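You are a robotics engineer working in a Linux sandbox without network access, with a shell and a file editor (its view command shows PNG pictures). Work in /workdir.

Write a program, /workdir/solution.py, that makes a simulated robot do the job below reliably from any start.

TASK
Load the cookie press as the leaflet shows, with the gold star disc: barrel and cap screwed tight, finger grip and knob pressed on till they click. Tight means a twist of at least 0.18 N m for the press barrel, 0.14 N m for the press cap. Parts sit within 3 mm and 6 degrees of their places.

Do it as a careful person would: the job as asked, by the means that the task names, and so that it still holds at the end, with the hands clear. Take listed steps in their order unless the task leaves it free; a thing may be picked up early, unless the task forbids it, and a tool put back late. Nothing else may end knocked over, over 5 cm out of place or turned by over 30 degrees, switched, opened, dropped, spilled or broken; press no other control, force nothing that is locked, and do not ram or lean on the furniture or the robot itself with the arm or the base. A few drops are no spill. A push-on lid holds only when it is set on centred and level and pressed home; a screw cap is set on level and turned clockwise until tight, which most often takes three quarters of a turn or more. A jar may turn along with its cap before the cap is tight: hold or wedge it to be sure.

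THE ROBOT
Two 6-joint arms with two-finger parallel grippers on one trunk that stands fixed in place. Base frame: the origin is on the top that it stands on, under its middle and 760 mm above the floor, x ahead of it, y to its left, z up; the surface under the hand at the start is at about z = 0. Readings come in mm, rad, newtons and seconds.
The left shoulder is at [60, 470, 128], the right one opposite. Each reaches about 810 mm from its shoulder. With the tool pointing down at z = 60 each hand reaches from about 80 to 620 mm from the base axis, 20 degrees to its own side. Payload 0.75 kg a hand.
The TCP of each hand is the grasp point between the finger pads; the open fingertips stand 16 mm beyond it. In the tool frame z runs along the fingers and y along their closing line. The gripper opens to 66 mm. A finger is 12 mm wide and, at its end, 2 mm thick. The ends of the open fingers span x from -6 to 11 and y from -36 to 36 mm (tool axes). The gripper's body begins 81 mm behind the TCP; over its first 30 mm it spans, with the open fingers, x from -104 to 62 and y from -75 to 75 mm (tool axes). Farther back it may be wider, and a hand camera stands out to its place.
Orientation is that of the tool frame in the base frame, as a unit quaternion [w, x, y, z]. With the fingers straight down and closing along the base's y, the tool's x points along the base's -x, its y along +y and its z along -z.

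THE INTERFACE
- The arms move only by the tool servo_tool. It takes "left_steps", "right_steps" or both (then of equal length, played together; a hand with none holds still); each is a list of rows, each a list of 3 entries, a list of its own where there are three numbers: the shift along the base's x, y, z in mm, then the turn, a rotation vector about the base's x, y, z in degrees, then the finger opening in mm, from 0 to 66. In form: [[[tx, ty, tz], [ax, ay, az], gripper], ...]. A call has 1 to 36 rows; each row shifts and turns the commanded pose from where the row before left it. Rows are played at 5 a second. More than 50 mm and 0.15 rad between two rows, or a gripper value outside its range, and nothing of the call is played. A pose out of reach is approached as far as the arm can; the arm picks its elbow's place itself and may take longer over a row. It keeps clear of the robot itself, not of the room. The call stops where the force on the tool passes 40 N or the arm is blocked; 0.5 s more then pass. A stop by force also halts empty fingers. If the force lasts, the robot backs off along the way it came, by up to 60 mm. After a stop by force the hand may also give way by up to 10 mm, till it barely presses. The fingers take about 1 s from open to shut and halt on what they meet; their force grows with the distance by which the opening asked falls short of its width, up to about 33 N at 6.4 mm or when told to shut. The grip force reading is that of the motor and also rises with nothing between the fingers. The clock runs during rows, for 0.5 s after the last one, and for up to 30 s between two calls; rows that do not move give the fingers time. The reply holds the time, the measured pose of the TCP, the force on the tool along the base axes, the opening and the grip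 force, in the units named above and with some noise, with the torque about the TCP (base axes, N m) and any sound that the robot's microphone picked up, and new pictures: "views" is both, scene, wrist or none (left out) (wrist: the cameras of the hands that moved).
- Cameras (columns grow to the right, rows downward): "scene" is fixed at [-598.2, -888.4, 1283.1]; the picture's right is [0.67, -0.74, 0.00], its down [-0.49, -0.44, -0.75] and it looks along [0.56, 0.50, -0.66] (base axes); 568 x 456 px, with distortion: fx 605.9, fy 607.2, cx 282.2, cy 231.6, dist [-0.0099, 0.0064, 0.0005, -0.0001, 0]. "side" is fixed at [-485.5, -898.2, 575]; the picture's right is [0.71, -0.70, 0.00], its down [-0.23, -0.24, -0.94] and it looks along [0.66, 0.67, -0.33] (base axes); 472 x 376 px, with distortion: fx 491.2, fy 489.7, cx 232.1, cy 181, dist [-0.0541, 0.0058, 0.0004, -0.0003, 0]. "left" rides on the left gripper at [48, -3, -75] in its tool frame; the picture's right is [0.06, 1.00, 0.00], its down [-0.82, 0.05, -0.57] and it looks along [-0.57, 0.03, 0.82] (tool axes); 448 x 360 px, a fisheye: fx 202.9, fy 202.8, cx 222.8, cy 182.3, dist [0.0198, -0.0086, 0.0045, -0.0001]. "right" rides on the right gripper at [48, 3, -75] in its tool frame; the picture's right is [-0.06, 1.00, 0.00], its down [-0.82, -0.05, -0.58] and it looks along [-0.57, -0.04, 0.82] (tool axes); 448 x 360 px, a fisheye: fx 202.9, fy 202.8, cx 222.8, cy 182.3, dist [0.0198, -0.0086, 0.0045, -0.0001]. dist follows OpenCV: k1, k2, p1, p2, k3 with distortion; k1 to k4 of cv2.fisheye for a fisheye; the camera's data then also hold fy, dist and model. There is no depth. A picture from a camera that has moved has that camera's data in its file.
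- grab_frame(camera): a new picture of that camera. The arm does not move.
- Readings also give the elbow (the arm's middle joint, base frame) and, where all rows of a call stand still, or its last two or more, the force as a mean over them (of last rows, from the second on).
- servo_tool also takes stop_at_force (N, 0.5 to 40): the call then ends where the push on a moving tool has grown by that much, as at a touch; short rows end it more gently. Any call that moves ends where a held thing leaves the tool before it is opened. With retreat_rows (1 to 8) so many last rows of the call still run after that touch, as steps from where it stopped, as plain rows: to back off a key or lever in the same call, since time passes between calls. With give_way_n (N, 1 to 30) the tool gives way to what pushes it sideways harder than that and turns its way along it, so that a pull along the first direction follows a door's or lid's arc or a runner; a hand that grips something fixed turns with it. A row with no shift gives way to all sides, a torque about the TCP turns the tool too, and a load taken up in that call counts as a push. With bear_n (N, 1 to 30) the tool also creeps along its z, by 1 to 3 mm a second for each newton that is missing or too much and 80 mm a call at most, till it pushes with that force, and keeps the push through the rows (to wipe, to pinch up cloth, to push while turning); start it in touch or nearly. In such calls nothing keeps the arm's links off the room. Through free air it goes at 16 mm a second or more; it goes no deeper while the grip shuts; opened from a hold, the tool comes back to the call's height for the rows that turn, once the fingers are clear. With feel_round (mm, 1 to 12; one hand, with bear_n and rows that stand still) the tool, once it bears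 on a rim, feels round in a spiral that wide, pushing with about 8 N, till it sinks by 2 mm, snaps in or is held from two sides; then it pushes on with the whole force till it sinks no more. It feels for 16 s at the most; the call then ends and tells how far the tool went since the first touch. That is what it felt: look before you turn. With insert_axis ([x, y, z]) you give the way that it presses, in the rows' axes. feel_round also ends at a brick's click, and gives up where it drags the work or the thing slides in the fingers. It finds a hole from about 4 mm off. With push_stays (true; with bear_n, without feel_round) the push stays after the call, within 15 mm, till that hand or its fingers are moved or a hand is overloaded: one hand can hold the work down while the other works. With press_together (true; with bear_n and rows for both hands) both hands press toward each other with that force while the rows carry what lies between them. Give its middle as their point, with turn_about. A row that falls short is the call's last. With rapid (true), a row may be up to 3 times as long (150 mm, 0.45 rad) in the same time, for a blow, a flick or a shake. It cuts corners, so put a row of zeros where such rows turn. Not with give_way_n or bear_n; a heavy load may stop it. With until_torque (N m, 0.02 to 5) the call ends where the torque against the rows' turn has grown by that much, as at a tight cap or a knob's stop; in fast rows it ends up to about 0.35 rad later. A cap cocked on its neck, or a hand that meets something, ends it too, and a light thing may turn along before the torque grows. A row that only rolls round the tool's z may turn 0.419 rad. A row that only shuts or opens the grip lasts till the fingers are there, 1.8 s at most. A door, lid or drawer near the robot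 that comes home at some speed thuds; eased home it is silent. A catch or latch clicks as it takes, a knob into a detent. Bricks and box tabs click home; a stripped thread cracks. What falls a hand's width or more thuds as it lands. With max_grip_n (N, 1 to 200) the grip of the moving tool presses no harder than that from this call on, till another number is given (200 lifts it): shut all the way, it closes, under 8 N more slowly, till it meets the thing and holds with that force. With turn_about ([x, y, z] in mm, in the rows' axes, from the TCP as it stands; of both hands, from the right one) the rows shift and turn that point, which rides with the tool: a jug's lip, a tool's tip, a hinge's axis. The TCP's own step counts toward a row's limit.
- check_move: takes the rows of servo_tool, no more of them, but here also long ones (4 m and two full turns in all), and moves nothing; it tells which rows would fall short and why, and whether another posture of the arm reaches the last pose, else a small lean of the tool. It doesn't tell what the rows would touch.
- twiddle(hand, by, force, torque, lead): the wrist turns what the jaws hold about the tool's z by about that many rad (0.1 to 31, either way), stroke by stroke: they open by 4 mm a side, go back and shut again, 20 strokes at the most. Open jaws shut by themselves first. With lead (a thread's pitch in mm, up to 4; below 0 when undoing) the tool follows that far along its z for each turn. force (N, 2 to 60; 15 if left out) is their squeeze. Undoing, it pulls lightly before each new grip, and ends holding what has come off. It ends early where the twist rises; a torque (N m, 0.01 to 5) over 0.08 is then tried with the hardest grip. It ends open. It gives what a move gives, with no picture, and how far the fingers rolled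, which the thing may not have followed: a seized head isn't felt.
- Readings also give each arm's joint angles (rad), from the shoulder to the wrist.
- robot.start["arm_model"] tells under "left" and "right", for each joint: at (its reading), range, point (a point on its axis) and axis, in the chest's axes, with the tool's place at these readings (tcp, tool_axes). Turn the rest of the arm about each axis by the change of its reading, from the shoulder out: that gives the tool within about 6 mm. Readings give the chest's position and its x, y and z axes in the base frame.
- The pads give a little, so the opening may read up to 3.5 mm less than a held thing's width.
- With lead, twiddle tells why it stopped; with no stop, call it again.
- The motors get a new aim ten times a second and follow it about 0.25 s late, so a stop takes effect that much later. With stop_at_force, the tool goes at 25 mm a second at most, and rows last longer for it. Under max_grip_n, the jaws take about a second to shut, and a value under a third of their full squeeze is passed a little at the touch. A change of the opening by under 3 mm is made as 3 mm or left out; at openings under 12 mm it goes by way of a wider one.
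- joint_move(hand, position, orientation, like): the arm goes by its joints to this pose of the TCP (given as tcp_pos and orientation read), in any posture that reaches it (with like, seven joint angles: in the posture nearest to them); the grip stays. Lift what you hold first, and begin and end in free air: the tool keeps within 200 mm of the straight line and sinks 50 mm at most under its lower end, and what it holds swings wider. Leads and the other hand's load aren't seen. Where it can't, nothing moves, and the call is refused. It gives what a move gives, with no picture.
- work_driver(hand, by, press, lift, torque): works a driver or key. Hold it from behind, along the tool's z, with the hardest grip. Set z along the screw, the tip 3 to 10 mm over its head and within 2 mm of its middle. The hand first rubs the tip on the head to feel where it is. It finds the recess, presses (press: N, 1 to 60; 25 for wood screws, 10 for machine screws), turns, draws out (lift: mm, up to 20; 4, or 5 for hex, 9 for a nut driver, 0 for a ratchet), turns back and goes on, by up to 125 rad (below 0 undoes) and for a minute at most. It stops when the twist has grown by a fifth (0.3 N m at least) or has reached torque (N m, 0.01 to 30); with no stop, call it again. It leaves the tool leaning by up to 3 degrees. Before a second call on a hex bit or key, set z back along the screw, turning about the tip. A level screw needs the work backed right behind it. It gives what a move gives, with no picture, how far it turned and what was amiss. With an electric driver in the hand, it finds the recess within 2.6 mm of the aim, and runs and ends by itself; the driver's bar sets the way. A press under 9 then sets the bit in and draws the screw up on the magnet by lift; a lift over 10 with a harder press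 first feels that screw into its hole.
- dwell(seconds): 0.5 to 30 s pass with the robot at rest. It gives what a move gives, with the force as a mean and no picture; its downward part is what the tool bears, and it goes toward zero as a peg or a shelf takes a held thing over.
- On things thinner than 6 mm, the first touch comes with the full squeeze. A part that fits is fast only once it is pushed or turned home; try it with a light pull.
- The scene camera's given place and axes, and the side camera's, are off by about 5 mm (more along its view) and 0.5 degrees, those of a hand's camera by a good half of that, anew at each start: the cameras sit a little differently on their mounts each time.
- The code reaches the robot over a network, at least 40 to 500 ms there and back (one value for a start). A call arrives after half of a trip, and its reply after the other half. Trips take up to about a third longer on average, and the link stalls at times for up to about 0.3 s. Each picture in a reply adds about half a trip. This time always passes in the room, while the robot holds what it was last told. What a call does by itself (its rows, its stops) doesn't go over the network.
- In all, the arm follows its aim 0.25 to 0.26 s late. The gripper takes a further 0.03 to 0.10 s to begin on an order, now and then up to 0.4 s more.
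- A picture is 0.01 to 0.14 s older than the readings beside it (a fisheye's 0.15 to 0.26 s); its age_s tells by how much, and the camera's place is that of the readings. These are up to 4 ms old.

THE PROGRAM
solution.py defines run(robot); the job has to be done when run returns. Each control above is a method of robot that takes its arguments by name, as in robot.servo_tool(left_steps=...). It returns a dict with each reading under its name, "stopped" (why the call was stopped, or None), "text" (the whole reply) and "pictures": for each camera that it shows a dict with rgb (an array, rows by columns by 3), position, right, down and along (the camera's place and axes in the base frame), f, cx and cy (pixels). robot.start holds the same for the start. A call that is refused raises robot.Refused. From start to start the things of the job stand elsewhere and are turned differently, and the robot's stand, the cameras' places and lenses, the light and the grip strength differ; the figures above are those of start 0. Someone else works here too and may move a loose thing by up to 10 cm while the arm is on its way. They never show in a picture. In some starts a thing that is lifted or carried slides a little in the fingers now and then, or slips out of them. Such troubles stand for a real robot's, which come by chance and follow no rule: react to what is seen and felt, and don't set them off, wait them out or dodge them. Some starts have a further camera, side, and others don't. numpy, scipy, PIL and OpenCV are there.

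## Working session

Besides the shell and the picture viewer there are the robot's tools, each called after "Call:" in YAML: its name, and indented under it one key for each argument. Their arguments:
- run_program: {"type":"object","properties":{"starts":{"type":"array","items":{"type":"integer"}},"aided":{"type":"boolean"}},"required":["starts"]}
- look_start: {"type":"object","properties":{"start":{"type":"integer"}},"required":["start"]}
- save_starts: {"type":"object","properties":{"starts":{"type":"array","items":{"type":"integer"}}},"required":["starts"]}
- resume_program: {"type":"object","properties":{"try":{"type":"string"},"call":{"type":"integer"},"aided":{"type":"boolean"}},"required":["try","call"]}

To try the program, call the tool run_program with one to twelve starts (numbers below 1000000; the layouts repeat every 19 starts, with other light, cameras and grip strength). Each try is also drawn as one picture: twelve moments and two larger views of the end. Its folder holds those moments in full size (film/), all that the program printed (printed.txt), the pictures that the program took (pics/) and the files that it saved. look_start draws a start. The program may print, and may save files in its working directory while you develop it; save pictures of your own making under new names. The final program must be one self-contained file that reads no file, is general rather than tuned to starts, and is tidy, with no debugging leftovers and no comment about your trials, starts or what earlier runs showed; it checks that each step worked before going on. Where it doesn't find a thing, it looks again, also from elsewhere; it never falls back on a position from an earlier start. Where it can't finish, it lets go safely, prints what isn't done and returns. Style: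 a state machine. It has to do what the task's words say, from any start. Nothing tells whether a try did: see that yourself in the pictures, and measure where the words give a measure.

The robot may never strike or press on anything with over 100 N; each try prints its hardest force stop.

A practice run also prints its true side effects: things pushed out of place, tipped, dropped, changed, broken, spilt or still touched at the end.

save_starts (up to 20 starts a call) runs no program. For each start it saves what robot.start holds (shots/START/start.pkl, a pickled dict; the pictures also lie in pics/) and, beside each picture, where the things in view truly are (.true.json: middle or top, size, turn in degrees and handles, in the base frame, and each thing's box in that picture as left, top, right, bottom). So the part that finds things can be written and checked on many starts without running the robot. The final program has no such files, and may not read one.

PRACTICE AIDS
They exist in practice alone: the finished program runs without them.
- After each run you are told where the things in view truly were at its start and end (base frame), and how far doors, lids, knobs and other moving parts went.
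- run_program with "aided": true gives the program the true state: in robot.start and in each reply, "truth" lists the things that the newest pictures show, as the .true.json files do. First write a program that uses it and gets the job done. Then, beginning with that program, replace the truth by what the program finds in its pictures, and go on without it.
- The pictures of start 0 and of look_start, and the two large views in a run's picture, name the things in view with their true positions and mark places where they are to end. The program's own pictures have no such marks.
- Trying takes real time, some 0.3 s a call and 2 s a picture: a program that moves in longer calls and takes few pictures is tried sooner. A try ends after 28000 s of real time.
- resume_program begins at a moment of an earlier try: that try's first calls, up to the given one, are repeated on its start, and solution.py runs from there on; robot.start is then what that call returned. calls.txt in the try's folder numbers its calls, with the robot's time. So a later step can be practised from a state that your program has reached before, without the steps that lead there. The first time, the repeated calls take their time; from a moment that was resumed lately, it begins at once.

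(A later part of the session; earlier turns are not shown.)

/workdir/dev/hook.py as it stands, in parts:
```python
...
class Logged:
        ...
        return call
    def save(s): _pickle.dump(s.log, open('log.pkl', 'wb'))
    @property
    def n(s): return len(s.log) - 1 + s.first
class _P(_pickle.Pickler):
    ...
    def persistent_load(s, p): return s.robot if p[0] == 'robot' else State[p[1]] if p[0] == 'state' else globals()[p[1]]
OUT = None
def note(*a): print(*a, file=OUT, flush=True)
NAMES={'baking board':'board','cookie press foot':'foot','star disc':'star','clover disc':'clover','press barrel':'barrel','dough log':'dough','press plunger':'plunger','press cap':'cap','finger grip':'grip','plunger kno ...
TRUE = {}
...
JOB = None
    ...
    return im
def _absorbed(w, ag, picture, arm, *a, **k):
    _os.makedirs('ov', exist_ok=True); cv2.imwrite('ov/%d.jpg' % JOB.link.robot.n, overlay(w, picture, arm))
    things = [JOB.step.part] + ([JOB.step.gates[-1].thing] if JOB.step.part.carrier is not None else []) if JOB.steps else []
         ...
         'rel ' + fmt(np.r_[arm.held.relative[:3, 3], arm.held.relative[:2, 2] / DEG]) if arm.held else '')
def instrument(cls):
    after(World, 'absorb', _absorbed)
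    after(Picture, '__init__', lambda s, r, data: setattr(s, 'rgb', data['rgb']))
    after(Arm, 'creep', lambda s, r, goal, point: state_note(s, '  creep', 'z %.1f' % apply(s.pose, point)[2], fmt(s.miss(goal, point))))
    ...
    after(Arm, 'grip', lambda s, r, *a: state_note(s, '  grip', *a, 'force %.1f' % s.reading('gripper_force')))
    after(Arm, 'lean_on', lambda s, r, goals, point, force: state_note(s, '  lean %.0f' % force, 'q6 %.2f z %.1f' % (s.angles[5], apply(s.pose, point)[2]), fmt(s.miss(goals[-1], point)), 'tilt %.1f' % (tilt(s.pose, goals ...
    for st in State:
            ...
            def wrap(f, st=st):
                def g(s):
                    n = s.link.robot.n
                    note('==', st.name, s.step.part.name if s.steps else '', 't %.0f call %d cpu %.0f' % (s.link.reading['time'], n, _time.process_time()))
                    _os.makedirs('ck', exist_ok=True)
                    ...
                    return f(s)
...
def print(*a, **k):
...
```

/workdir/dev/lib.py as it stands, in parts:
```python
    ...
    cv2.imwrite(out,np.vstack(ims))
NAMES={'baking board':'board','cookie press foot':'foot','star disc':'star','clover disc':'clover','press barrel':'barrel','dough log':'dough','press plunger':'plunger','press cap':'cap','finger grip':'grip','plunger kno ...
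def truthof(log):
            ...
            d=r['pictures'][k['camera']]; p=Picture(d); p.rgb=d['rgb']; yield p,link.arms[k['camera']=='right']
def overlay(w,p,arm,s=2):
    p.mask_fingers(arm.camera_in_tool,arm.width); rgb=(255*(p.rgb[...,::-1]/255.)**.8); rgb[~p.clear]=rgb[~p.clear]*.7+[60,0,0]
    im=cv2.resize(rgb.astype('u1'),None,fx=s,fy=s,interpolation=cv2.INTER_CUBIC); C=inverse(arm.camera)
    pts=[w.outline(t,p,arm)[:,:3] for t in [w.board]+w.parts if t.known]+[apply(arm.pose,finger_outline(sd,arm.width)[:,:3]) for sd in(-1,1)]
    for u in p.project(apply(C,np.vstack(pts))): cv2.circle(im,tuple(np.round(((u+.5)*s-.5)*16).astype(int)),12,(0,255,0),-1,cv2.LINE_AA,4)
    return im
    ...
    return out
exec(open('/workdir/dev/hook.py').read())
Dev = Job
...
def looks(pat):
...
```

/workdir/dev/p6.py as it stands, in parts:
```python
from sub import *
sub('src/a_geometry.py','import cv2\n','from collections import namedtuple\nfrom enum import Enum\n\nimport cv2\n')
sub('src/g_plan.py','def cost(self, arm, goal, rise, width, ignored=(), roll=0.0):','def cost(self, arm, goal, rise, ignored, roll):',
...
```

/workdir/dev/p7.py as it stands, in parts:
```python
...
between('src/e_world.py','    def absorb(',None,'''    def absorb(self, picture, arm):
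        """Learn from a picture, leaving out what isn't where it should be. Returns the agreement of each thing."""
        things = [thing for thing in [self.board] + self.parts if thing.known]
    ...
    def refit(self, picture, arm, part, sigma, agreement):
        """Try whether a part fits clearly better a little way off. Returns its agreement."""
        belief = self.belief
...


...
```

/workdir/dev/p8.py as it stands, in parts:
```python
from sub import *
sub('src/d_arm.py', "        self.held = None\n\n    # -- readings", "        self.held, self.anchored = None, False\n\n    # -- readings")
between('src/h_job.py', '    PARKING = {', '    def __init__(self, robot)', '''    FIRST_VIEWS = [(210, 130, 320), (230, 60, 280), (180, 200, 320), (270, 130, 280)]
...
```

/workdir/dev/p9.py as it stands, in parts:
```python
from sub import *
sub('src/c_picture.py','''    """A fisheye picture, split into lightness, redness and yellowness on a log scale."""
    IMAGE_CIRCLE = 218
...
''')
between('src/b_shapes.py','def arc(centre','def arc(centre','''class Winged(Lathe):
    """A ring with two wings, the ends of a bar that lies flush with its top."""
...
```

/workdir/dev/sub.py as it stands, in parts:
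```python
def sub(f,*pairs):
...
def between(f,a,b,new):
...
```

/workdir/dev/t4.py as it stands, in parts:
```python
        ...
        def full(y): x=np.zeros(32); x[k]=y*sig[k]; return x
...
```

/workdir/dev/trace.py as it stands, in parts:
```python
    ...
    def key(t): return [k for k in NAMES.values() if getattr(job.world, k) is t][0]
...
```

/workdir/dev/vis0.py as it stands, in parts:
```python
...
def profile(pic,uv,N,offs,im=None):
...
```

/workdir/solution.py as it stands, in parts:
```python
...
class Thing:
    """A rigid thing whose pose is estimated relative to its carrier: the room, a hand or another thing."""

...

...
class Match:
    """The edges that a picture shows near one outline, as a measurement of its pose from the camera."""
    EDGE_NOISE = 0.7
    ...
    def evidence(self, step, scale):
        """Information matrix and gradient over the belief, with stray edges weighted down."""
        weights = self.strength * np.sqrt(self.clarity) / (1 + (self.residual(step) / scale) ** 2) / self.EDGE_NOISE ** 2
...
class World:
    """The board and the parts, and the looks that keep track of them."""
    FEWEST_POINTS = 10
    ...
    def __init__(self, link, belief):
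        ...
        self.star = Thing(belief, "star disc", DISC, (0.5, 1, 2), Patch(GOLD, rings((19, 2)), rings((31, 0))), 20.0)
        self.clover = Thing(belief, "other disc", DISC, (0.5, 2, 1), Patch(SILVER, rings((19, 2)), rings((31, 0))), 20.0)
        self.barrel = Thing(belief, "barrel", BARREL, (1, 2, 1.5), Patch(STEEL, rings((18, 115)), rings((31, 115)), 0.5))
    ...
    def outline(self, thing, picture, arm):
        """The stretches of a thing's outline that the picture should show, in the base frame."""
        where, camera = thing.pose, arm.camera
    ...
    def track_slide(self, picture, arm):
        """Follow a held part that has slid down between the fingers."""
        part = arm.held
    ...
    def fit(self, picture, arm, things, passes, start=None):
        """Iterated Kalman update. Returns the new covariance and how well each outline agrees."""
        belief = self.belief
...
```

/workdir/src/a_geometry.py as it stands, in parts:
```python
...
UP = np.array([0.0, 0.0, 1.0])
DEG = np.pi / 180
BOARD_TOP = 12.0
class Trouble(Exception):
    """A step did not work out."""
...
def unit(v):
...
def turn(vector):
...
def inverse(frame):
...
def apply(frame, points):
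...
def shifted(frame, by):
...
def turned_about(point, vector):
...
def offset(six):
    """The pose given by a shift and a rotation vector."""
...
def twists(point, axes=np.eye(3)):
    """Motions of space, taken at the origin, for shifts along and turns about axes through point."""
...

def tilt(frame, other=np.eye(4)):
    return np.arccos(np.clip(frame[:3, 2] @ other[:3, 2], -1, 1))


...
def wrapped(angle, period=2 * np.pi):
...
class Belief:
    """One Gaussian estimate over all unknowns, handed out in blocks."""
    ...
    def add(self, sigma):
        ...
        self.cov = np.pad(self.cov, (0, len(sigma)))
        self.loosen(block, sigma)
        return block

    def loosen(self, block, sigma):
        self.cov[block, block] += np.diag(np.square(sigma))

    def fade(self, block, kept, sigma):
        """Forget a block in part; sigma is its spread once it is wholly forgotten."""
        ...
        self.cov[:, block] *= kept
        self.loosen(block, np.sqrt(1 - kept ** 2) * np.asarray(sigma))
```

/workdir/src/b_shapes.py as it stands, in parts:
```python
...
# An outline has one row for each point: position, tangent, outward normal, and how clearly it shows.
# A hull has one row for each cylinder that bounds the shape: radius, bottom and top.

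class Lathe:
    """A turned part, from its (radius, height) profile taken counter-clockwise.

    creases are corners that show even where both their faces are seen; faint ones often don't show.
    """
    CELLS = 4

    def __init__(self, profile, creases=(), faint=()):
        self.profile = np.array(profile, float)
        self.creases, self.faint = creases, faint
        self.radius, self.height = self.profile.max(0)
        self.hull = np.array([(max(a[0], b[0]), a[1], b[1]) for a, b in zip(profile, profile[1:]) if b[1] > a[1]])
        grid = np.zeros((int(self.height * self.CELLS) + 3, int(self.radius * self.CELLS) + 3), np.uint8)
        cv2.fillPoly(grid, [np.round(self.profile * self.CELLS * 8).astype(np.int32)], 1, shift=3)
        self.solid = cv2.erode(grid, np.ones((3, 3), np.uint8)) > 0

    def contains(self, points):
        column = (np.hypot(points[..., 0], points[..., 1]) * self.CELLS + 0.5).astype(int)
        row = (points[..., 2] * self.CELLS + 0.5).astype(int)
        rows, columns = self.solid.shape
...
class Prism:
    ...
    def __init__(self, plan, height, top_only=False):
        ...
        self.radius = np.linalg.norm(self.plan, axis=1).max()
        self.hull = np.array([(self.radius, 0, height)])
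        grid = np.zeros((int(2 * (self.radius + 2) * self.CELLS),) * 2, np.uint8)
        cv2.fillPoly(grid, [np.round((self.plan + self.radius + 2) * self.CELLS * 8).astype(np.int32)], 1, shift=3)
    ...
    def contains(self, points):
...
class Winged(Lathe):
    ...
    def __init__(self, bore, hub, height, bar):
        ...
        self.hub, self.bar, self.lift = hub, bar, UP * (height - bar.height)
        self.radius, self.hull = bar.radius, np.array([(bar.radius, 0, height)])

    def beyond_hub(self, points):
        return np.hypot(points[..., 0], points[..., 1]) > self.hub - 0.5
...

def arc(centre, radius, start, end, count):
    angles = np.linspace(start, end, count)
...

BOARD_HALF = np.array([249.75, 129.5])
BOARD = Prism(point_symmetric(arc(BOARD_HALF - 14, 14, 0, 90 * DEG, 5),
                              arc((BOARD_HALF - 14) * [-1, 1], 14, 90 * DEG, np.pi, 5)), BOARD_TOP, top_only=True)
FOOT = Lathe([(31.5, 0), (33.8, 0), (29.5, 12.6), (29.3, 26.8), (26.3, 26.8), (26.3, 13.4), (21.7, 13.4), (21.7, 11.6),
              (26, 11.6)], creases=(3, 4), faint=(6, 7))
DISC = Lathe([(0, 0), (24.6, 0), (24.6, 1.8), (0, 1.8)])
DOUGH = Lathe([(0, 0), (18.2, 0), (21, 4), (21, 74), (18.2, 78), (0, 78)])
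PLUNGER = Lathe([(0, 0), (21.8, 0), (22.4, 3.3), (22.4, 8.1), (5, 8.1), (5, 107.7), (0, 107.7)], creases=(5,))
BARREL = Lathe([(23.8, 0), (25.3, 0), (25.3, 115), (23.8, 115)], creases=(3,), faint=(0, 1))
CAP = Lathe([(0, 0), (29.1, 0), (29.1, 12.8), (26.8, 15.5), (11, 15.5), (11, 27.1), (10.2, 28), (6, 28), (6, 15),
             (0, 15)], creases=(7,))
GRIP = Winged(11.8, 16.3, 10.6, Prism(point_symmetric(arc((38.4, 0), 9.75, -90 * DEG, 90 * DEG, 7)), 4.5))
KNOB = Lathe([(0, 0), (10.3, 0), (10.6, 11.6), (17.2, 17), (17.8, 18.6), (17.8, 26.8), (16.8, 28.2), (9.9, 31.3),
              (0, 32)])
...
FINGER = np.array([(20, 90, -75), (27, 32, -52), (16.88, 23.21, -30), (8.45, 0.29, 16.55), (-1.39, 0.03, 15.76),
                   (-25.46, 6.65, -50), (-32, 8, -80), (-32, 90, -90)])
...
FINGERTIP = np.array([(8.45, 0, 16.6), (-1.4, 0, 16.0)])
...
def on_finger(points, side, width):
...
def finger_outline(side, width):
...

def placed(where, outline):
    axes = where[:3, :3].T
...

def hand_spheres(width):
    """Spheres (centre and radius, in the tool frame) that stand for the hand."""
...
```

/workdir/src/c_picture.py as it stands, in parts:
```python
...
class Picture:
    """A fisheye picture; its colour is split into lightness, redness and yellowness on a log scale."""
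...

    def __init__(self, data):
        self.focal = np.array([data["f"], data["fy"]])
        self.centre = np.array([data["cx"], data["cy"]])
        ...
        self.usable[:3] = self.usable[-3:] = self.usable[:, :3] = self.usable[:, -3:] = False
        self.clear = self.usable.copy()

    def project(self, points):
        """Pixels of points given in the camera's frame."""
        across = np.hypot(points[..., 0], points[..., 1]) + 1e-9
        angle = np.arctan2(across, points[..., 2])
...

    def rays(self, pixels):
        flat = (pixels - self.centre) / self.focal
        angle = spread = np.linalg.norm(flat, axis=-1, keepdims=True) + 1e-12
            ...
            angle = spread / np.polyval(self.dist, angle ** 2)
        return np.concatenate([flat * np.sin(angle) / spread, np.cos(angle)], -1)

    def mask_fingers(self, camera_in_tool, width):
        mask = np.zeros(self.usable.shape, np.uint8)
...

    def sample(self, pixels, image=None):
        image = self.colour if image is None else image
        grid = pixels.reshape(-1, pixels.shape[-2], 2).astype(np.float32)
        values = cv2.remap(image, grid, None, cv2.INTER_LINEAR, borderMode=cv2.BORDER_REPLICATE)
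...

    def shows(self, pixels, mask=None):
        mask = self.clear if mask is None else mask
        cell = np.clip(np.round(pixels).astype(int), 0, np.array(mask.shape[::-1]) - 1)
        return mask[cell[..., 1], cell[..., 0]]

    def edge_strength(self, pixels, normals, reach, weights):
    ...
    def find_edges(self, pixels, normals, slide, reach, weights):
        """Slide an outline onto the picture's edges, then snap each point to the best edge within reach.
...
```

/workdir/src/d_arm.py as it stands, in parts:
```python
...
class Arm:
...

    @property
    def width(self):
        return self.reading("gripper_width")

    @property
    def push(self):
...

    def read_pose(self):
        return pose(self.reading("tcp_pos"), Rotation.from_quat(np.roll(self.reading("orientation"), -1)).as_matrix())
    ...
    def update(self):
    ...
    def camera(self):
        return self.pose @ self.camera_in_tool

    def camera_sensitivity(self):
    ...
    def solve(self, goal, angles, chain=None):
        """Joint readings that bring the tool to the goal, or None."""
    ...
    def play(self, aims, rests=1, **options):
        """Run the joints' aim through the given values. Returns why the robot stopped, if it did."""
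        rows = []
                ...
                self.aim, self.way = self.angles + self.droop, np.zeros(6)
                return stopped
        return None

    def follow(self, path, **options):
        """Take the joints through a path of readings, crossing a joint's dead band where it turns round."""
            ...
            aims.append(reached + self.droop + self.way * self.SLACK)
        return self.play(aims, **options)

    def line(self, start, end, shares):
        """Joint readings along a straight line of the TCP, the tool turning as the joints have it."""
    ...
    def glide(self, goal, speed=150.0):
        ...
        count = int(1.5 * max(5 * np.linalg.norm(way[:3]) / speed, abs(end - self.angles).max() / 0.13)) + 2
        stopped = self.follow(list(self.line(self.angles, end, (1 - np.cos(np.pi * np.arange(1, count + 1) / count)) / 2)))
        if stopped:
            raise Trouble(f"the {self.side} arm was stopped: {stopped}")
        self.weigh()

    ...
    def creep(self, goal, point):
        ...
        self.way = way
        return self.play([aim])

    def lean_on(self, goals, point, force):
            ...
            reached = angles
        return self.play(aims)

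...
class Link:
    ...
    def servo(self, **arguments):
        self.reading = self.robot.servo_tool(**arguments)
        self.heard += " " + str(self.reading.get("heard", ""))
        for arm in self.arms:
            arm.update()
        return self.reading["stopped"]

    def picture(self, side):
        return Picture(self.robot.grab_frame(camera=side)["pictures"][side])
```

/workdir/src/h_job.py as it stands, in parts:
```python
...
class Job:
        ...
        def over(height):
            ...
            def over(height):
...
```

```bash
cd /workdir; cp -r src dev/src_v1; cat > dev/p10.py <<'E'
from sub import *
# ---- geometry
sub('src/a_geometry.py','''def tilt(frame, other=np.eye(4)):
    return np.arccos(np.clip(frame[:3, 2] @ other[:3, 2], -1, 1))
''','''def tilt(frame):
    return np.arccos(np.clip(frame[2, 2], -1, 1))


def righting(frame):
    """The least turn that sets a frame's z upright."""
    return turn(unit(np.cross(frame[:3, 2], UP)) * tilt(frame))
''','''        self.loosen(block, sigma)
        return block

    def loosen(self, block, sigma):
        self.cov[block, block] += np.diag(np.square(sigma))
''','''        self.fade(block, 0.0, sigma)
        return block
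''','''        self.loosen(block, np.sqrt(1 - kept ** 2) * np.asarray(sigma))''','''        self.cov[block, block] += (1 - kept ** 2) * np.diag(np.square(sigma))''')
# ---- shapes
sub('src/b_shapes.py','''# A hull has one row for each cylinder that bounds the shape: radius, bottom and top.

''','''# A hull has one row for each cylinder that bounds the shape: radius, bottom and top.

def arc(centre, radius, start, end, count):
    angles = np.linspace(start, end, count)
    return np.c_[np.cos(angles), np.sin(angles)] * radius + centre


def rings(*circles):
    return np.vstack([np.c_[arc((0, 0), radius, 0, 330 * DEG, 12), np.full(12, height)] for radius, height in circles])


def point_symmetric(*arcs):
    return np.vstack(arcs + tuple(-a for a in arcs))


def placed(where, outline):
    axes = where[:3, :3].T
    return np.c_[apply(where, outline[:, :3]), outline[:, 3:6] @ axes, outline[:, 6:9] @ axes, outline[:, 9]]


''','''        self.radius, self.height = self.profile.max(0)
''','''        self.radius, self.height = self.profile.max(0)
        self.corners = rings(*(corner for corner in profile if corner[0]))
''','''        self.hull = np.array([(self.radius, 0, height)])
''','','''        self.radius, self.hull = bar.radius, np.array([(bar.radius, 0, height)])
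''','''        self.radius, self.hull = bar.radius, np.array([(bar.radius, 0, height)])
        self.corners = np.vstack([self.corners, np.c_[bar.plan, np.full(len(bar.plan), height)]])
''')
s=open('/workdir/src/b_shapes.py').read()
i=s.rindex('def arc(centre'); j=s.index('BOARD_HALF = '); s=s[:i]+s[j:]
i=s.rindex('def placed('); j=s.index('def hand_spheres'); s=s[:i]+s[j:]
open('/workdir/src/b_shapes.py','w').write(s)
# ---- picture
sub('src/c_picture.py','def __init__(self, data):\n','def __init__(self, data, arm):\n        self.arm = arm\n',
'''        self.clear = self.usable.copy()

    def project(self, points):
        """Pixels of points given in the camera's frame."""
''','''        self.camera = self.clear = None
        self.locate()

    def locate(self):
        """Take the camera's pose from the arm's present estimate, and mask the fingers."""
        self.camera = self.arm.camera
        mask = np.zeros(self.usable.shape, np.uint8)
        for side in (-1, 1):
            corners = apply(self.arm.pose, on_finger(FINGER, side, self.arm.width))
            border = np.linspace(corners, np.roll(corners, -1, 0), 8, axis=1).reshape(-1, 3)
            cv2.fillPoly(mask, [np.round(self.project(border)).astype(np.int32)], 1)
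        self.clear = self.usable & (cv2.dilate(mask, np.ones((7, 7), np.uint8)) == 0)

    def project(self, points):
        points = apply(inverse(self.camera), points)
''','''    def rays(self, pixels):
''','''    def trace(self, outline):
        """The pixels of an outline and its normals there."""
        pixels = self.project(outline[:, :3])
        return pixels, unit(self.project(outline[:, :3] + 0.1 * outline[:, 3:6]) - pixels)[:, ::-1] * [1, -1]

    def rays(self, pixels):
''','''np.cos(angle)], -1)
''','''np.cos(angle)], -1) @ self.camera[:3, :3].T
''','''    def sample(self, pixels, image=None):
        image = self.colour if image is None else image
''','''    @staticmethod
    def sample(pixels, image):
''','''    def shows(self, pixels, mask=None):
        mask = self.clear if mask is None else mask
        cell = np.clip(np.round(pixels).astype(int), 0, np.array(mask.shape[::-1]) - 1)
        return mask[cell[..., 1], cell[..., 0]]
''','''    def shows(self, pixels):
        cell = np.clip(np.round(pixels).astype(int), 0, np.array(self.clear.shape[::-1]) - 1)
        return self.clear[cell[..., 1], cell[..., 0]]
''')
between('src/c_picture.py','    def mask_fingers','    @staticmethod','')
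# ---- arm
sub('src/d_arm.py','''    @property
    def camera_in_tool(self):
        return self.mount @ offset(self.belief.mean[self.mount_error])

''','','return self.pose @ self.camera_in_tool','return self.pose @ self.mount @ offset(self.belief.mean[self.mount_error])',
'''    def read_pose(self):''','''    def picture(self):
        return Picture(self.link.robot.grab_frame(camera=self.side)["pictures"][self.side], self)

    def read_pose(self):''','''
    def picture(self, side):
        return Picture(self.robot.grab_frame(camera=side)["pictures"][side])
''','','''        """Run the joints' aim through the given values. Returns why the robot stopped, if it did."""''','''        """Run the joints' aim through the given values."""''',
'''                return stopped
        return None
''','''                raise Trouble(f"the {self.side} arm {stopped}")
''','def follow(self, path, **options)','def follow(self, path)','        return self.play(aims, **options)','        self.play(aims)',
'''        stopped = self.follow(list(self.line(self.angles, end, (1 - np.cos(np.pi * np.arange(1, count + 1) / count)) / 2)))
        if stopped:
            raise Trouble(f"the {self.side} arm was stopped: {stopped}")
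''','''        self.follow(list(self.line(self.angles, end, (1 - np.cos(np.pi * np.arange(1, count + 1) / count)) / 2)))
''','return self.play([aim])','self.play([aim])','return self.play(aims)','self.play(aims)',
'''        self.reading = self.robot.servo_tool(**arguments)
''','''        try:
            self.reading = self.robot.servo_tool(**arguments)
        except self.robot.Refused as refusal:
            raise Trouble(f"a move was refused: {refusal}") from refusal
''')
E
cd dev; python3 p10.py; cd ..; cat > src/e_world.py <<'E'
# ---------------------------------------------------------------- things and where they are

# Colours as ranges of lightness, redness and yellowness over the board's own.
COPPER = ((-1.2, 0.19, -0.45), (0.6, 0.5, -0.14))
GOLD = ((-0.9, -0.08, 0.23), (0.8, 0.2, 0.5))
SILVER = ((-0.5, -0.3, -0.16), (0.9, -0.06, -0.04))
STEEL = ((-1.5, -0.3, -0.1), (-0.1, -0.1, 0.02))
PALE = ((-0.5, -0.1, 0.08), (0.7, 0.05, 0.19))
WHITE = ((0.0, -0.22, -0.02), (0.7, -0.11, 0.06))
BLACK = ((-2.0, -0.15, -0.16), (-1.05, 0.02, 0.02))
SLATE = ((-1.5, -0.22, -0.1), (-0.6, -0.08, 0.02))

# Ways for a part to rest: its tilts in degrees, points on it that show its colour, and points round it that don't.
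Rest = namedtuple("Rest", "tilts inside outside")


def standing(inside, outside, tilts=(0,)):
    return Rest(tilts, rings(*inside), rings(*outside))


def lying(tilts, radius, bottom, top):
    inside = [(0, y * radius, z) for y in (-0.5, 0, 0.5) for z in np.linspace(bottom + 3, top - 3, 6)]
    beside = [(0, y * (radius + 9), z) for y in (-1, 1) for z in np.linspace(bottom, top, 4)]
    beyond = [(0, y * radius, z) for y in (-0.6, 0.6) for z in (bottom - 10, top + 10)]
    return Rest(tilts, np.array(inside), np.array(beside + beyond))


def bars(apart, height):
    return np.array([(x, y, height) for x in (-40, -30, -20, 20, 30, 40) for y in (-apart, apart)], float)


def spread(sideways, upward=0.0, lean=0.0, twist=0.0):
    return np.array([sideways, sideways, upward, lean * DEG, lean * DEG, twist * DEG])


class Thing:
    """A rigid thing whose pose is estimated relative to its carrier: the room, a hand or another thing."""

    def __init__(self, belief, name, shape, contrast, colour=None, *rests):
        self.belief, self.name, self.shape, self.colour, self.rests = belief, name, shape, colour, rests
        self.contrast = np.array(contrast)
        self.block = belief.add(np.zeros(6))
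        self.carrier = self.base = self.lost_at = None

    def put(self, where, sigma, carrier=None):
        """Start the estimate afresh."""
        self.carrier = carrier
        self.belief.fade(self.block, 0.0, np.zeros(6))
        self.base = self.base_for(where)
        self.loosen(sigma)

    def base_for(self, where):
        relative = where if self.carrier is None else inverse(self.carrier.pose) @ where
        return relative @ inverse(offset(self.belief.mean[self.block]))

    def loosen(self, sigma):
        axes = np.kron(np.eye(2), self.pose[:3, :3])
        self.belief.cov[self.block, self.block] += axes.T @ np.diag(np.square(sigma)) @ axes

    def lose(self):
        self.lost_at = self.place
        self.carrier = self.base = None

    @property
    def root(self):
        return self.carrier.root if isinstance(self.carrier, Thing) else self

    @property
    def known(self):
        return self.root.base is not None

    @property
    def relative(self):
        return self.base @ offset(self.belief.mean[self.block])

    @property
    def pose(self):
        return self.relative if self.carrier is None else self.carrier.pose @ self.relative

    @property
    def place(self):
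        return self.pose[:3, 3]

    def at(self, height):
        return apply(self.pose, UP * height)

    def sensitivity(self):
        result = np.zeros((6, len(self.belief.mean))) if self.carrier is None else self.carrier.sensitivity()
        where = self.pose
        result[:, self.block] = twists(where[:3, 3], where[:3, :3] @ turn(-self.belief.mean[self.block][3:]))
        return result


class Match:
    """The edges that a picture shows near one outline, as a measurement of its pose from the camera."""
    EDGE_NOISE = 0.7

    def __init__(self, picture, outline, sensitivity, cov, contrast, widest, reach):
        points, eye = outline[:, :3], picture.camera[:3, 3]
        pixels, normals = picture.trace(outline)
        middle = points.mean(0)
        self.sensitivity = np.linalg.solve(twists(middle), sensitivity)
        scale = picture.focal[0] / np.linalg.norm(points - eye, axis=1)

        def planes(moved):
            at = pixels + normals * moved[:, None]
            plane = unit(np.cross(picture.rays(at + normals[:, ::-1] * [-1, 1]), picture.rays(at))) * scale[:, None]
            return np.c_[plane, np.cross(points - middle, plane)], np.sum(plane * (points - eye), 1)

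        rows = planes(np.zeros(len(points)))[0]
        doubt = 3 * np.percentile(np.sqrt(np.sum(rows @ (self.sensitivity @ cov @ self.sensitivity.T) * rows, 1)), 80)
        slide, self.reach = min(widest, doubt), float(np.clip(doubt, 1.5, reach))
        moved, strength = picture.find_edges(pixels, normals, slide if slide > self.reach else 0, self.reach, contrast)
        self.rows, self.misfit = planes(moved)
        self.strength, self.clarity = np.tanh(strength / 0.2), outline[:, 9]
        size = np.linalg.norm(points - middle, axis=1).mean()
        sight, pixel = unit(middle - eye), 1 / np.median(scale)
        self.floor = np.diag([(0.05 + 0.2 * pixel) ** 2] * 3 + [(0.25 * pixel / size) ** 2] * 3)
        self.floor[:3, :3] += np.outer(sight, sight) * (0.2 * pixel / size * np.linalg.norm(middle - eye)) ** 2

    def residual(self, step):
        return self.misfit + self.rows @ (self.sensitivity @ step)

    def evidence(self, step, scale):
        """Information matrix and gradient over the belief, with stray edges weighted down."""
        weights = self.strength * np.sqrt(self.clarity) / (1 + (self.residual(step) / scale) ** 2)
        weights /= self.EDGE_NOISE ** 2
        information = self.rows.T @ (self.rows * weights[:, None])
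        damping = self.sensitivity.T @ np.linalg.inv(np.eye(6) + information @ self.floor)
        return damping @ information @ self.sensitivity, damping @ (self.rows.T @ (weights * self.misfit))

    def agreement(self, step):
        return np.average((self.strength > 0.3) & (abs(self.residual(step)) < 0.9), weights=self.clarity)


class World:
    """The board and the parts, and the looks that keep track of them."""
    FEWEST_POINTS = 10
    AGREED = 0.45
    PASSES = ((18, 4), (4, 3), (0, 2), (0, 1.5))       # how far an outline may slide, and each point snap, in pixels

    def __init__(self, arms, belief):
        self.arms, self.belief = arms, belief
        self.board = Thing(belief, "board", BOARD, (1, 1, 1))
        self.parts = [
            Thing(belief, "foot", FOOT, (0.6, 2, 1.5), COPPER, standing([(27, 20)], [(42, 8), (9, 8)])),
            Thing(belief, "star disc", DISC, (0.5, 1, 2), GOLD, standing([(19, 2)], [(31, 0)])),
            Thing(belief, "other disc", DISC, (0.5, 2, 1), SILVER, standing([(19, 2)], [(31, 0)])),
            Thing(belief, "barrel", BARREL, (1, 2, 1.5), STEEL, standing([(18, 115)], [(31, 115), (31, 0)]),
                  lying((90,), 25, 0, 115)),
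            Thing(belief, "dough", DOUGH, (1, 1.5, 2.5), PALE, standing([(13, 78), (10, 15)], [(29, 76), (29, 2)]),
                  lying((90,), 21, 0, 78)),
            Thing(belief, "plunger", PLUNGER, (1, 2, 1), WHITE, standing([(16, 8)], [(30, 4)]),
                  lying((100,), 22, 0, 8)),
            Thing(belief, "cap", CAP, (0.6, 2, 1.5), COPPER, standing([(23, 15), (13, 16)], [(38, 8)], (0, 143, 180)),
                  lying((90,), 29, 0, 15)),
            Thing(belief, "finger grip", GRIP, (1, 1, 0.5), BLACK, Rest((0, 180), bars(4, 9), bars(19, 8))),
            Thing(belief, "knob", KNOB, (1, 1, 0.5), SLATE, standing([(11, 23)], [(24, 23)], (0, 180)),
                  lying((68, 90), 17, 10, 31)),
        ]
        (self.foot, self.star, self.clover, self.barrel, self.dough, self.plunger, self.cap, self.grip,
         self.knob) = self.parts

    @property
    def known_parts(self):
        return [part for part in self.parts if part.known]

    @property
    def press(self):
        """The foot and all that has been put on it."""
        return [part for part in self.parts if part.root is self.foot]

    def hidden(self, outline, picture, owner):
        """Which points of an outline a part or the other arm hides from the camera."""
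        points, eye = outline[:, :3], picture.camera[:3, 3]
        result = np.zeros(len(points), bool)
        for part in self.known_parts:
            to_part, shape = inverse(part.pose), part.shape
            starts = apply(to_part, points + 0.3 * outline[:, 6:9] * (part is owner))
            rays = unit(apply(to_part, eye) - starts)
            middle, size = UP * shape.height / 2, np.hypot(shape.radius, shape.height / 2)
            nearest = np.sum((middle - starts) * rays, 1)
            close = np.linalg.norm(starts + rays * nearest[:, None] - middle, axis=1) < size
            steps = np.maximum(nearest[close, None] + np.arange(-size, size, 1.0), 1.0)
            result[close] |= shape.contains(starts[close, None] + rays[close, None] * steps[..., None]).any(1)
        for other in self.arms:
            if other is not picture.arm:
                spheres = other.spheres(other.angles, other.width)
                rays, length = unit(points - eye), np.linalg.norm(points - eye, axis=1)
                depth = np.clip(rays @ (spheres[:, :3] - eye).T, 0, length[:, None] - 3)
                gap = np.linalg.norm(eye + rays[:, None] * depth[..., None] - spheres[:, :3], axis=2)
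                result |= (gap < spheres[:, 3] + 1).any(1)
        return result

    def outline(self, thing, picture):
        """The stretches of a thing's outline that the picture should show, in the base frame."""
        where, arm = thing.pose, picture.arm
        eye = apply(inverse(where), picture.camera[:3, 3])
        step = 10.0 if thing is self.board else np.clip(np.linalg.norm(eye - UP * thing.shape.height / 2) / 60, 1.5, 4)
        rows = placed(where, thing.shape.outline(eye, step))
        rows = rows[~self.hidden(rows, picture, thing)]
        if thing is arm.held is self.dough:
            squash = np.diag([1, min(1, (arm.width + 0.5) / (2 * DOUGH.radius)), 1, 1])
            rows = placed(arm.pose @ squash @ inverse(arm.pose), rows)
        return rows[picture.shows(picture.project(rows[:, :3]))]

    def outline_if(self, part, where, picture):
        base, part.base = part.base, part.base_for(where)
        outline = self.outline(part, picture)
        part.base = base
        return outline

    def support(self, part, where, pictures):
        """How much of the part's outline the pictures show if it is there."""
        shown, expected = 0.0, 0.0
        for picture in pictures:
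            outline = self.outline_if(part, where, picture)
            if len(outline) >= self.FEWEST_POINTS:
                strength = picture.find_edges(*picture.trace(outline), 2, 1.2, part.contrast)[1]
                shown += np.tanh(strength / 0.15) @ outline[:, 9] ** 2
                expected += np.sum(outline[:, 9] ** 2)
        return shown / max(expected, 2 * self.FEWEST_POINTS)

    def track_slide(self, picture):
        """Follow a held part that has slid down between the fingers."""
        arm, part = picture.arm, picture.arm.held
        spare = apply(part.pose, part.shape.corners)[:, 2].max() - apply(arm.pose, FINGERTIP)[:, 2].min()
        places = [shifted(part.pose, -UP * slide) for slide in np.arange(0, max(spare, 0) + 3, 1.5)]
        support = [self.support(part, where, [picture]) for where in places]
        if max(support) > support[0] + 0.12:
            part.put(places[np.argmax(support)], spread(1.5, 1.5, 3, 3), arm)

    def matches(self, picture, things, widest, reach):
        picture.locate()
        arm, own, cov = picture.arm, picture.arm.camera_sensitivity(), self.belief.cov
        result = {}
        for thing in things:
            outline = self.outline(thing, picture)
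            if len(outline) >= self.FEWEST_POINTS:
                result[thing] = Match(picture, outline, thing.sensitivity() - own, cov, thing.contrast, widest, reach)
        for side in (-1, 1) if arm.held is None and arm.width > 25 else ():
            outline = placed(arm.pose, finger_outline(side, arm.width))
            result[side] = Match(picture, outline, arm.sensitivity() - own, cov, [0.6, 0, 0], widest, reach)
        return result

    def fit(self, picture, things, passes, start=None):
        """Iterated Kalman update. Returns the new covariance and how well each outline agrees."""
        belief = self.belief
        prior = belief.mean.copy()
        belief.mean = prior if start is None else start
        for widest, reach in passes:
            matches = self.matches(picture, things, widest, reach)
            step, gain = np.zeros(len(prior)), np.eye(len(prior))
            for scale in (4.0, 2.0, 1.0, 0.5, 0.35, 0.35):
                terms = [match.evidence(step, scale * match.reach) for match in matches.values()]
                if terms:
                    information, gradient = map(sum, zip(*terms))
                    gain = np.linalg.inv(np.eye(len(prior)) + belief.cov @ information)
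                    step = gain @ (prior - belief.mean - belief.cov @ gradient)
            belief.mean = belief.mean + step
        cov = gain @ belief.cov
        return (cov + cov.T) / 2, {thing: match.agreement(step) for thing, match in matches.items()}

    def absorb(self, picture):
        """Learn from a picture, leaving out what isn't where it should be. Returns the agreement of each thing."""
        if picture.arm.held is not None:
            self.track_slide(picture)
        things, prior = [self.board] + self.known_parts, self.belief.mean.copy()
        cov, agreement = self.fit(picture, things, self.PASSES)
        doubtful = [part for part in self.parts if agreement.get(part, 1.0) < self.AGREED]
        if doubtful:
            self.belief.mean = prior
            cov, again = self.fit(picture, [thing for thing in things if thing not in doubtful], self.PASSES)
            agreement.update(again)
        self.belief.cov = cov
        for part in doubtful:
            if part.carrier is None or part is picture.arm.held:
                sigma = spread(6, twist=8) if part.carrier is None else spread(3, 4, 5)
                agreement[part] = self.refit(picture, part, sigma, agreement[part])
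        picture.locate()
        return agreement

    def refit(self, picture, part, sigma, agreement):
        """Try whether a part fits clearly better a little way off. Returns its agreement."""
        belief = self.belief
        before = belief.mean.copy(), belief.cov.copy()
        part.loosen(sigma)
        belief.cov, again = self.fit(picture, [part], self.PASSES)
        if again.get(part, 0.0) > max(0.5, agreement + 0.15):
            return again[part]
        belief.mean, belief.cov = before
        return agreement


E
cat > src/f_search.py <<'E'
# ---------------------------------------------------------------- finding things

def search_board(picture):
    """Rough pose of the board, its x to the left: the rectangle whose inside is richer in colour than its outside."""
    cell, half = 5.0, 60
    xs, ys = np.arange(-100, 600, cell), np.arange(-550, 600, cell)
    pixels = picture.project(np.stack(np.broadcast_arrays(xs[:, None], ys, BOARD_TOP), -1))
    richness = picture.sample(pixels, picture.colour) @ np.float32([0.15, 2.5, 1.0])
    seen = picture.shows(pixels).astype(np.float32)
    around = cv2.GaussianBlur(richness * seen, (0, 0), 8) / (cv2.GaussianBlur(seen, (0, 0), 8) + 1e-3)
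    contrast = np.tanh((richness - around) / 0.06) * seen
    grid = np.stack(np.meshgrid(*[np.arange(-half, half + 1) * cell] * 2, indexing="ij"), -1)
    best = (-np.inf, None)
    for yaw in np.arange(0, 180, 3) * DEG:
        depth = (BOARD_HALF - abs(grid @ turn(UP * yaw)[:2, :2])).min(-1)
        kernel = (depth / 14 * np.exp(-0.5 * (depth / 14) ** 2)).astype(np.float32)
        score = cv2.filter2D(contrast, -1, kernel, borderType=cv2.BORDER_CONSTANT)
        row, column = np.unravel_index(score.argmax(), score.shape)
        if score.max() > best[0]:
            best = (score.max(), pose([xs[row], ys[column], 0], turn(UP * yaw)))
    return best[1]


def best_draw(outlines, sensitivity, cov, count):
    """The draw of the unknowns whose motion lays the outlines, one for each picture, best on the edges."""
    best, random = np.zeros(len(cov)), np.random.default_rng(0)
    for scale, blur in ((1.1, 3.0), (0.35, 2.5), (0.12, 1.5)):
        draws = best + scale * random.multivariate_normal(0 * best, cov, count, method="eigh", check_valid="ignore")
        motions, scores = (draws @ sensitivity.T)[:, None], np.zeros(count)
        for picture, outline in outlines.items():
            if len(outline):
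                points, normals = outline[:, :3], picture.trace(outline)[1]
                smooth = cv2.GaussianBlur(picture.colour * np.float32([0.5, 2, 1.5]), (0, 0), blur)
                pixels = picture.project(points + motions[..., :3] + np.cross(motions[..., 3:], points))
                slope = sum(picture.sample(pixels, cv2.Sobel(smooth, -1, 1 - i, i)) * normals[:, i, None] for i in (0, 1))
                scores += np.sum(np.tanh(np.linalg.norm(slope, axis=-1) * blur / 0.8) * picture.shows(pixels), 1)
        best = draws[scores.argmax()]
    return best


def anchor(world, picture):
    """Tie an arm's first picture to the board, if the board's edges confirm it."""
    belief, board, arm = world.belief, world.board, picture.arm
    before = belief.mean.copy(), belief.cov.copy(), board.base
    belief.cov, _ = world.fit(picture, [], ((26, 5), (6, 4), (0, 3), (0, 1.5)))
    picture.locate()
    things = [board] + world.known_parts
    if board.known:
        outline = np.vstack([world.outline(thing, picture)[::3] for thing in things])
        start = belief.mean + best_draw({picture: outline}, board.sensitivity() - arm.camera_sensitivity(),
                                        belief.cov, 5000)
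        passes = ((8, 4), (0, 3), (0, 2), (0, 1.5))
    else:
        board.put(search_board(picture), spread(40, twist=8))
        start, passes = None, [(0, reach) for reach in (12, 9, 6, 4, 3, 2, 1.5)]
    belief.cov, agreement = world.fit(picture, things, passes, start)
    arm.anchored = agreement.get(board, 0) > 0.55
    if not arm.anchored:
        belief.mean, belief.cov, board.base = before


Offer = namedtuple("Offer", "score part where")


class Search:
    """Looks for parts on and around the board, in several pictures at once."""
    SOFTNESS = np.array([0.15, 0.025, 0.025])
    DISC_STAND = 8.0

    def __init__(self, world, pictures):
        self.world, self.pictures = world, pictures
        flat = np.stack(np.meshgrid(*[np.arange(-half, half, 4.0) for half in BOARD_HALF + 130]), -1).reshape(-1, 2)
        self.beyond = (abs(flat) - BOARD_HALF).max(1)
        self.ground = apply(world.board.pose, np.c_[flat, BOARD_TOP * (self.beyond < 0)])
        self.colours = []
        for picture in pictures:
            pixels = picture.project(self.ground[self.beyond < 0])
            board = np.median(picture.sample(pixels[picture.shows(pixels)], picture.colour), 0)
            self.colours.append(picture.colour - board)

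    def likeness(self, part):
        """For each picture, how much each pixel is of the part's colour."""
        beyond = [(colours - np.clip(colours, *part.colour)) / self.SOFTNESS for colours in self.colours]
        return [np.exp(-0.5 * np.square(image).sum(-1)).astype(np.float32) for image in beyond]

    def mean(self, images, places, probes):
        """The mean of the images over the probes round each place, as far as they are in view."""
        total, count = 0.0, 0.0
        for picture, image in zip(self.pictures, images):
            pixels = picture.project(places[:, None] + probes)
            shown = picture.shows(pixels)
            total, count = total + (picture.sample(pixels, image) * shown).sum(1), count + shown.sum(1)
        return total / np.maximum(count, 1.3 * len(probes))

    def patches(self, part, rest, tilt_angle, likeness):
        """The poses, for one way to rest, at which the part's colour shows best."""
        axes, heart = turn([0, tilt_angle, 0]), rest.inside.mean(0)
        height = ((heart - part.shape.corners) @ axes[2]).max() + self.DISC_STAND * (part.shape is DISC)
        places = self.ground[self.beyond < (0 if part.lost_at is None else np.inf)] + UP * height
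        nearby = [cv2.dilate(image, np.ones((31, 31))) for image in likeness]
        places = places[self.mean(nearby, places, np.zeros((1, 3))) > 0.4]
        if not len(places):
            return
        symmetric = part.shape is not GRIP and abs(axes[2, 2]) > 0.99
        turns = [turn(UP * yaw * DEG) @ axes for yaw in range(0, 1 if symmetric else 360, 10)]
        scores = np.array([self.mean(likeness, places, (rest.inside - heart) @ axes.T) *
                           (1 - self.mean(likeness, places, (rest.outside - heart) @ axes.T)) for axes in turns])
        for _ in range(5 if symmetric else 12):
            way, spot = np.unravel_index(scores.argmax(), scores.shape)
            if scores[way, spot] < 0.15:
                return
            yield scores[way, spot], pose(places[spot], turns[way]) @ pose(-heart)
            alike = abs(wrapped(np.arange(len(turns)) - way, 36)) < 5
            scores[np.ix_(alike, np.linalg.norm(places - places[spot], axis=1) < 25)] = 0

    def offers(self, part):
        """Poses that the part may have, scored by colour and outline. Only a lost part may have fallen over."""
        likeness = self.likeness(part)
        for rest in part.rests:
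            for degrees in rest.tilts:
                if degrees and part.lost_at is None:
                    continue
                for colour, where in self.patches(part, rest, degrees * DEG, likeness):
                    outlines = {picture: self.world.outline_if(part, where, picture)[::2] for picture in self.pictures}
                    heart = apply(where, rest.inside.mean(0))
                    move = best_draw(outlines, twists(heart), np.diag(spread(5, twist=10) ** 2), 400)
                    where = shifted(turned_about(heart, move[3:]) @ where, move[:3])
                    support = self.world.support(part, where, self.pictures)
                    yield Offer(np.sqrt(colour) * support * (0.93 if degrees else 1), part, where)

    def find(self, wanted):
        """Give each wanted part the best pose that no other part explains."""
        for score, part, where in sorted((o for part in wanted for o in self.offers(part)), key=lambda o: -o.score):
            middle = apply(where, UP * part.shape.height / 2)
            taken = [other.at(other.shape.height / 2) for other in self.world.known_parts]
            if score < 0.33 or part.known or any(np.linalg.norm((middle - other)[:2]) < 28 for other in taken):
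                continue
            if part.shape in (BARREL, DOUGH) and tilt(where) > 1 and (part.lost_at - middle) @ where[:3, 2] > 0:
                where = turned_about(middle, UP * np.pi) @ where       # it fell away from where its lower end was
            astray = part.shape is DISC and part.lost_at is not None    # it may be off its stand, or lean on it
            part.put(where, spread(5, 5, 10) if astray else spread(4, 0.1, 0.05, 5))


E
python3 - <<'E'
import sys; sys.path.insert(0,'dev')
from sub import *
sub('dev/hook.py','''def overlay(w,p,arm,s=2):
    p.mask_fingers(arm.camera_in_tool,arm.width); rgb''','''def overlay(w,p,s=2):
    arm=p.arm; rgb''','; C=inverse(arm.camera)','','w.outline(t,p,arm)','w.outline(t,p)','p.project(apply(C,np.vstack(pts)))','p.project(np.vstack(pts))',
'''def _absorbed(w, ag, picture, arm, *a, **k):
''','''LOOKS = []
def _absorbed(w, ag, picture, *a, **k):
    arm = picture.arm; J = JOB; key = _key
    LOOKS.append(dict(call=J.link.robot.n,side=arm.side,camera=arm.camera,tool=arm.pose,cit=inverse(arm.pose)@arm.camera,width=arm.width,poses={key(t):t.pose for t in [w.board]+w.parts if t.known},
        held=arm.held and key(arm.held),step=key(J.step.part) if J.steps else None,ag={key(t):v for t,v in ag.items() if t not in(1,-1)},true=dict(TRUE),state=NOW[0],
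        fresh=[NAMES.get(t['name']) for t in J.link.robot.log[-1][2].get('truth',[])],data=picture.data))
''','overlay(w, picture, arm)','overlay(w, picture)',"lambda s, r, data: setattr(s, 'rgb', data['rgb'])","lambda s, r, data, arm: s.__dict__.update(rgb=data['rgb'], data=data)",
"tilt(s.pose, goals[-1])","tilt(inverse(s.pose) @ goals[-1])","OUT = None\n","OUT = None; NOW = ['']\n","                    n = s.link.robot.n\n","                    n = s.link.robot.n; NOW[0] = '%s %d' % (st.name, n)\n",
"    def save(s): _pickle.dump(s.log, open('log.pkl', 'wb'))","""    def save(s):
        _pickle.dump(LOOKS, open('looks.pkl', 'wb'))
        _pickle.dump(s.log[:1] + [(n, k, {a: b for a, b in r.items() if a != 'pictures'}) for n, k, r in s.log[1:]], open('log.pkl', 'wb'))""")
E
cat >> dev/lib.py <<'E'
class FakeArm:
    held=None
    def __init__(s,L): s.camera=L['camera']; s.pose=L['tool']; s.width=L['width']
def pic_of(L):
    p=Picture(L['data'],FakeArm(L)); p.rgb=L['data']['rgb']; return p
def world_of(L,keys=None):
    w=World([],Belief())
    for k,P in L['poses'].items():
        if keys is None or k in keys: getattr(w,k).base=P
    return w
KEY={'foot':'foot','star disc':'star','other disc':'clover','barrel':'barrel','dough':'dough','plunger':'plunger','cap':'cap','finger grip':'grip','knob':'knob'}
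E
cat > dev/t29.py <<'E'
from lib import *
import time,itertools
for run,g in itertools.groupby(looks(sys.argv[1]),lambda L:L['run']):
    g=list(g); V=g[:3]; w=world_of(V[-1],['board']); T=V[-1]['true']; t0=time.time(); S=Search(w,[pic_of(L) for L in V]); out=[]
    for t in w.parts:
        c=[(o.score,np.linalg.norm(o.where[:2,3]-T[KEY[t.name]]['centre'][:2])) for o in S.offers(t)]
        out.append('%s %.2f/%.2f'%(KEY[t.name][:4],max([s for s,d in c if d<18],default=0),max([s for s,d in c if d>=18],default=0)))
    print(run[4:],'%.0fs'%(time.time()-t0),*out,flush=True)
E
cd dev; OMP_NUM_THREADS=1 python3 t29.py '019*' | sed 's/0\././g'
```

```text
start19 3s foot .78/.26 star .87/.30 clov .72/.25 barr .65/.15 doug .71/.29 plun .84/.27 cap .85/.20 grip .70/.26 knob .79/.36
start21 3s foot .74/.30 star .93/.00 clov .75/.18 barr .58/.21 doug .71/.19 plun .87/.24 cap .74/.31 grip .80/.34 knob .79/.24
start23 3s foot .79/.24 star .93/.00 clov .61/.22 barr .57/.39 doug .67/.21 plun .77/.12 cap .78/.30 grip .75/.36 knob .72/.25
start24 3s foot .77/.25 star .96/.00 clov .76/.27 barr .73/.11 doug .61/.16 plun .84/.23 cap .90/.09 grip .84/.26 knob .79/.30
start26 3s foot .75/.29 star .90/.17 clov .79/.27 barr .71/.37 doug .63/.25 plun .82/.25 cap .72/.19 grip .78/.33 knob .78/.34
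start27 3s foot .78/.30 star .86/.00 clov .64/.35 barr .69/.17 doug .64/.15 plun .81/.05 cap .71/.20 grip .83/.36 knob .84/.25
start30 3s foot .77/.25 star .99/.00 clov .71/.33 barr .76/.35 doug .70/.24 plun .83/.28 cap .92/.22 grip .75/.38 knob .82/.26
start33 3s foot .78/.26 star .95/.00 clov .60/.24 barr .67/.22 doug .70/.17 plun .81/.00 cap .87/.15 grip .78/.31 knob .78/.19
start35 3s foot .72/.19 star .93/.18 clov .69/.25 barr .62/.30 doug .63/.22 plun .75/.18 cap .84/.12 grip .74/.27 knob .76/.27
```

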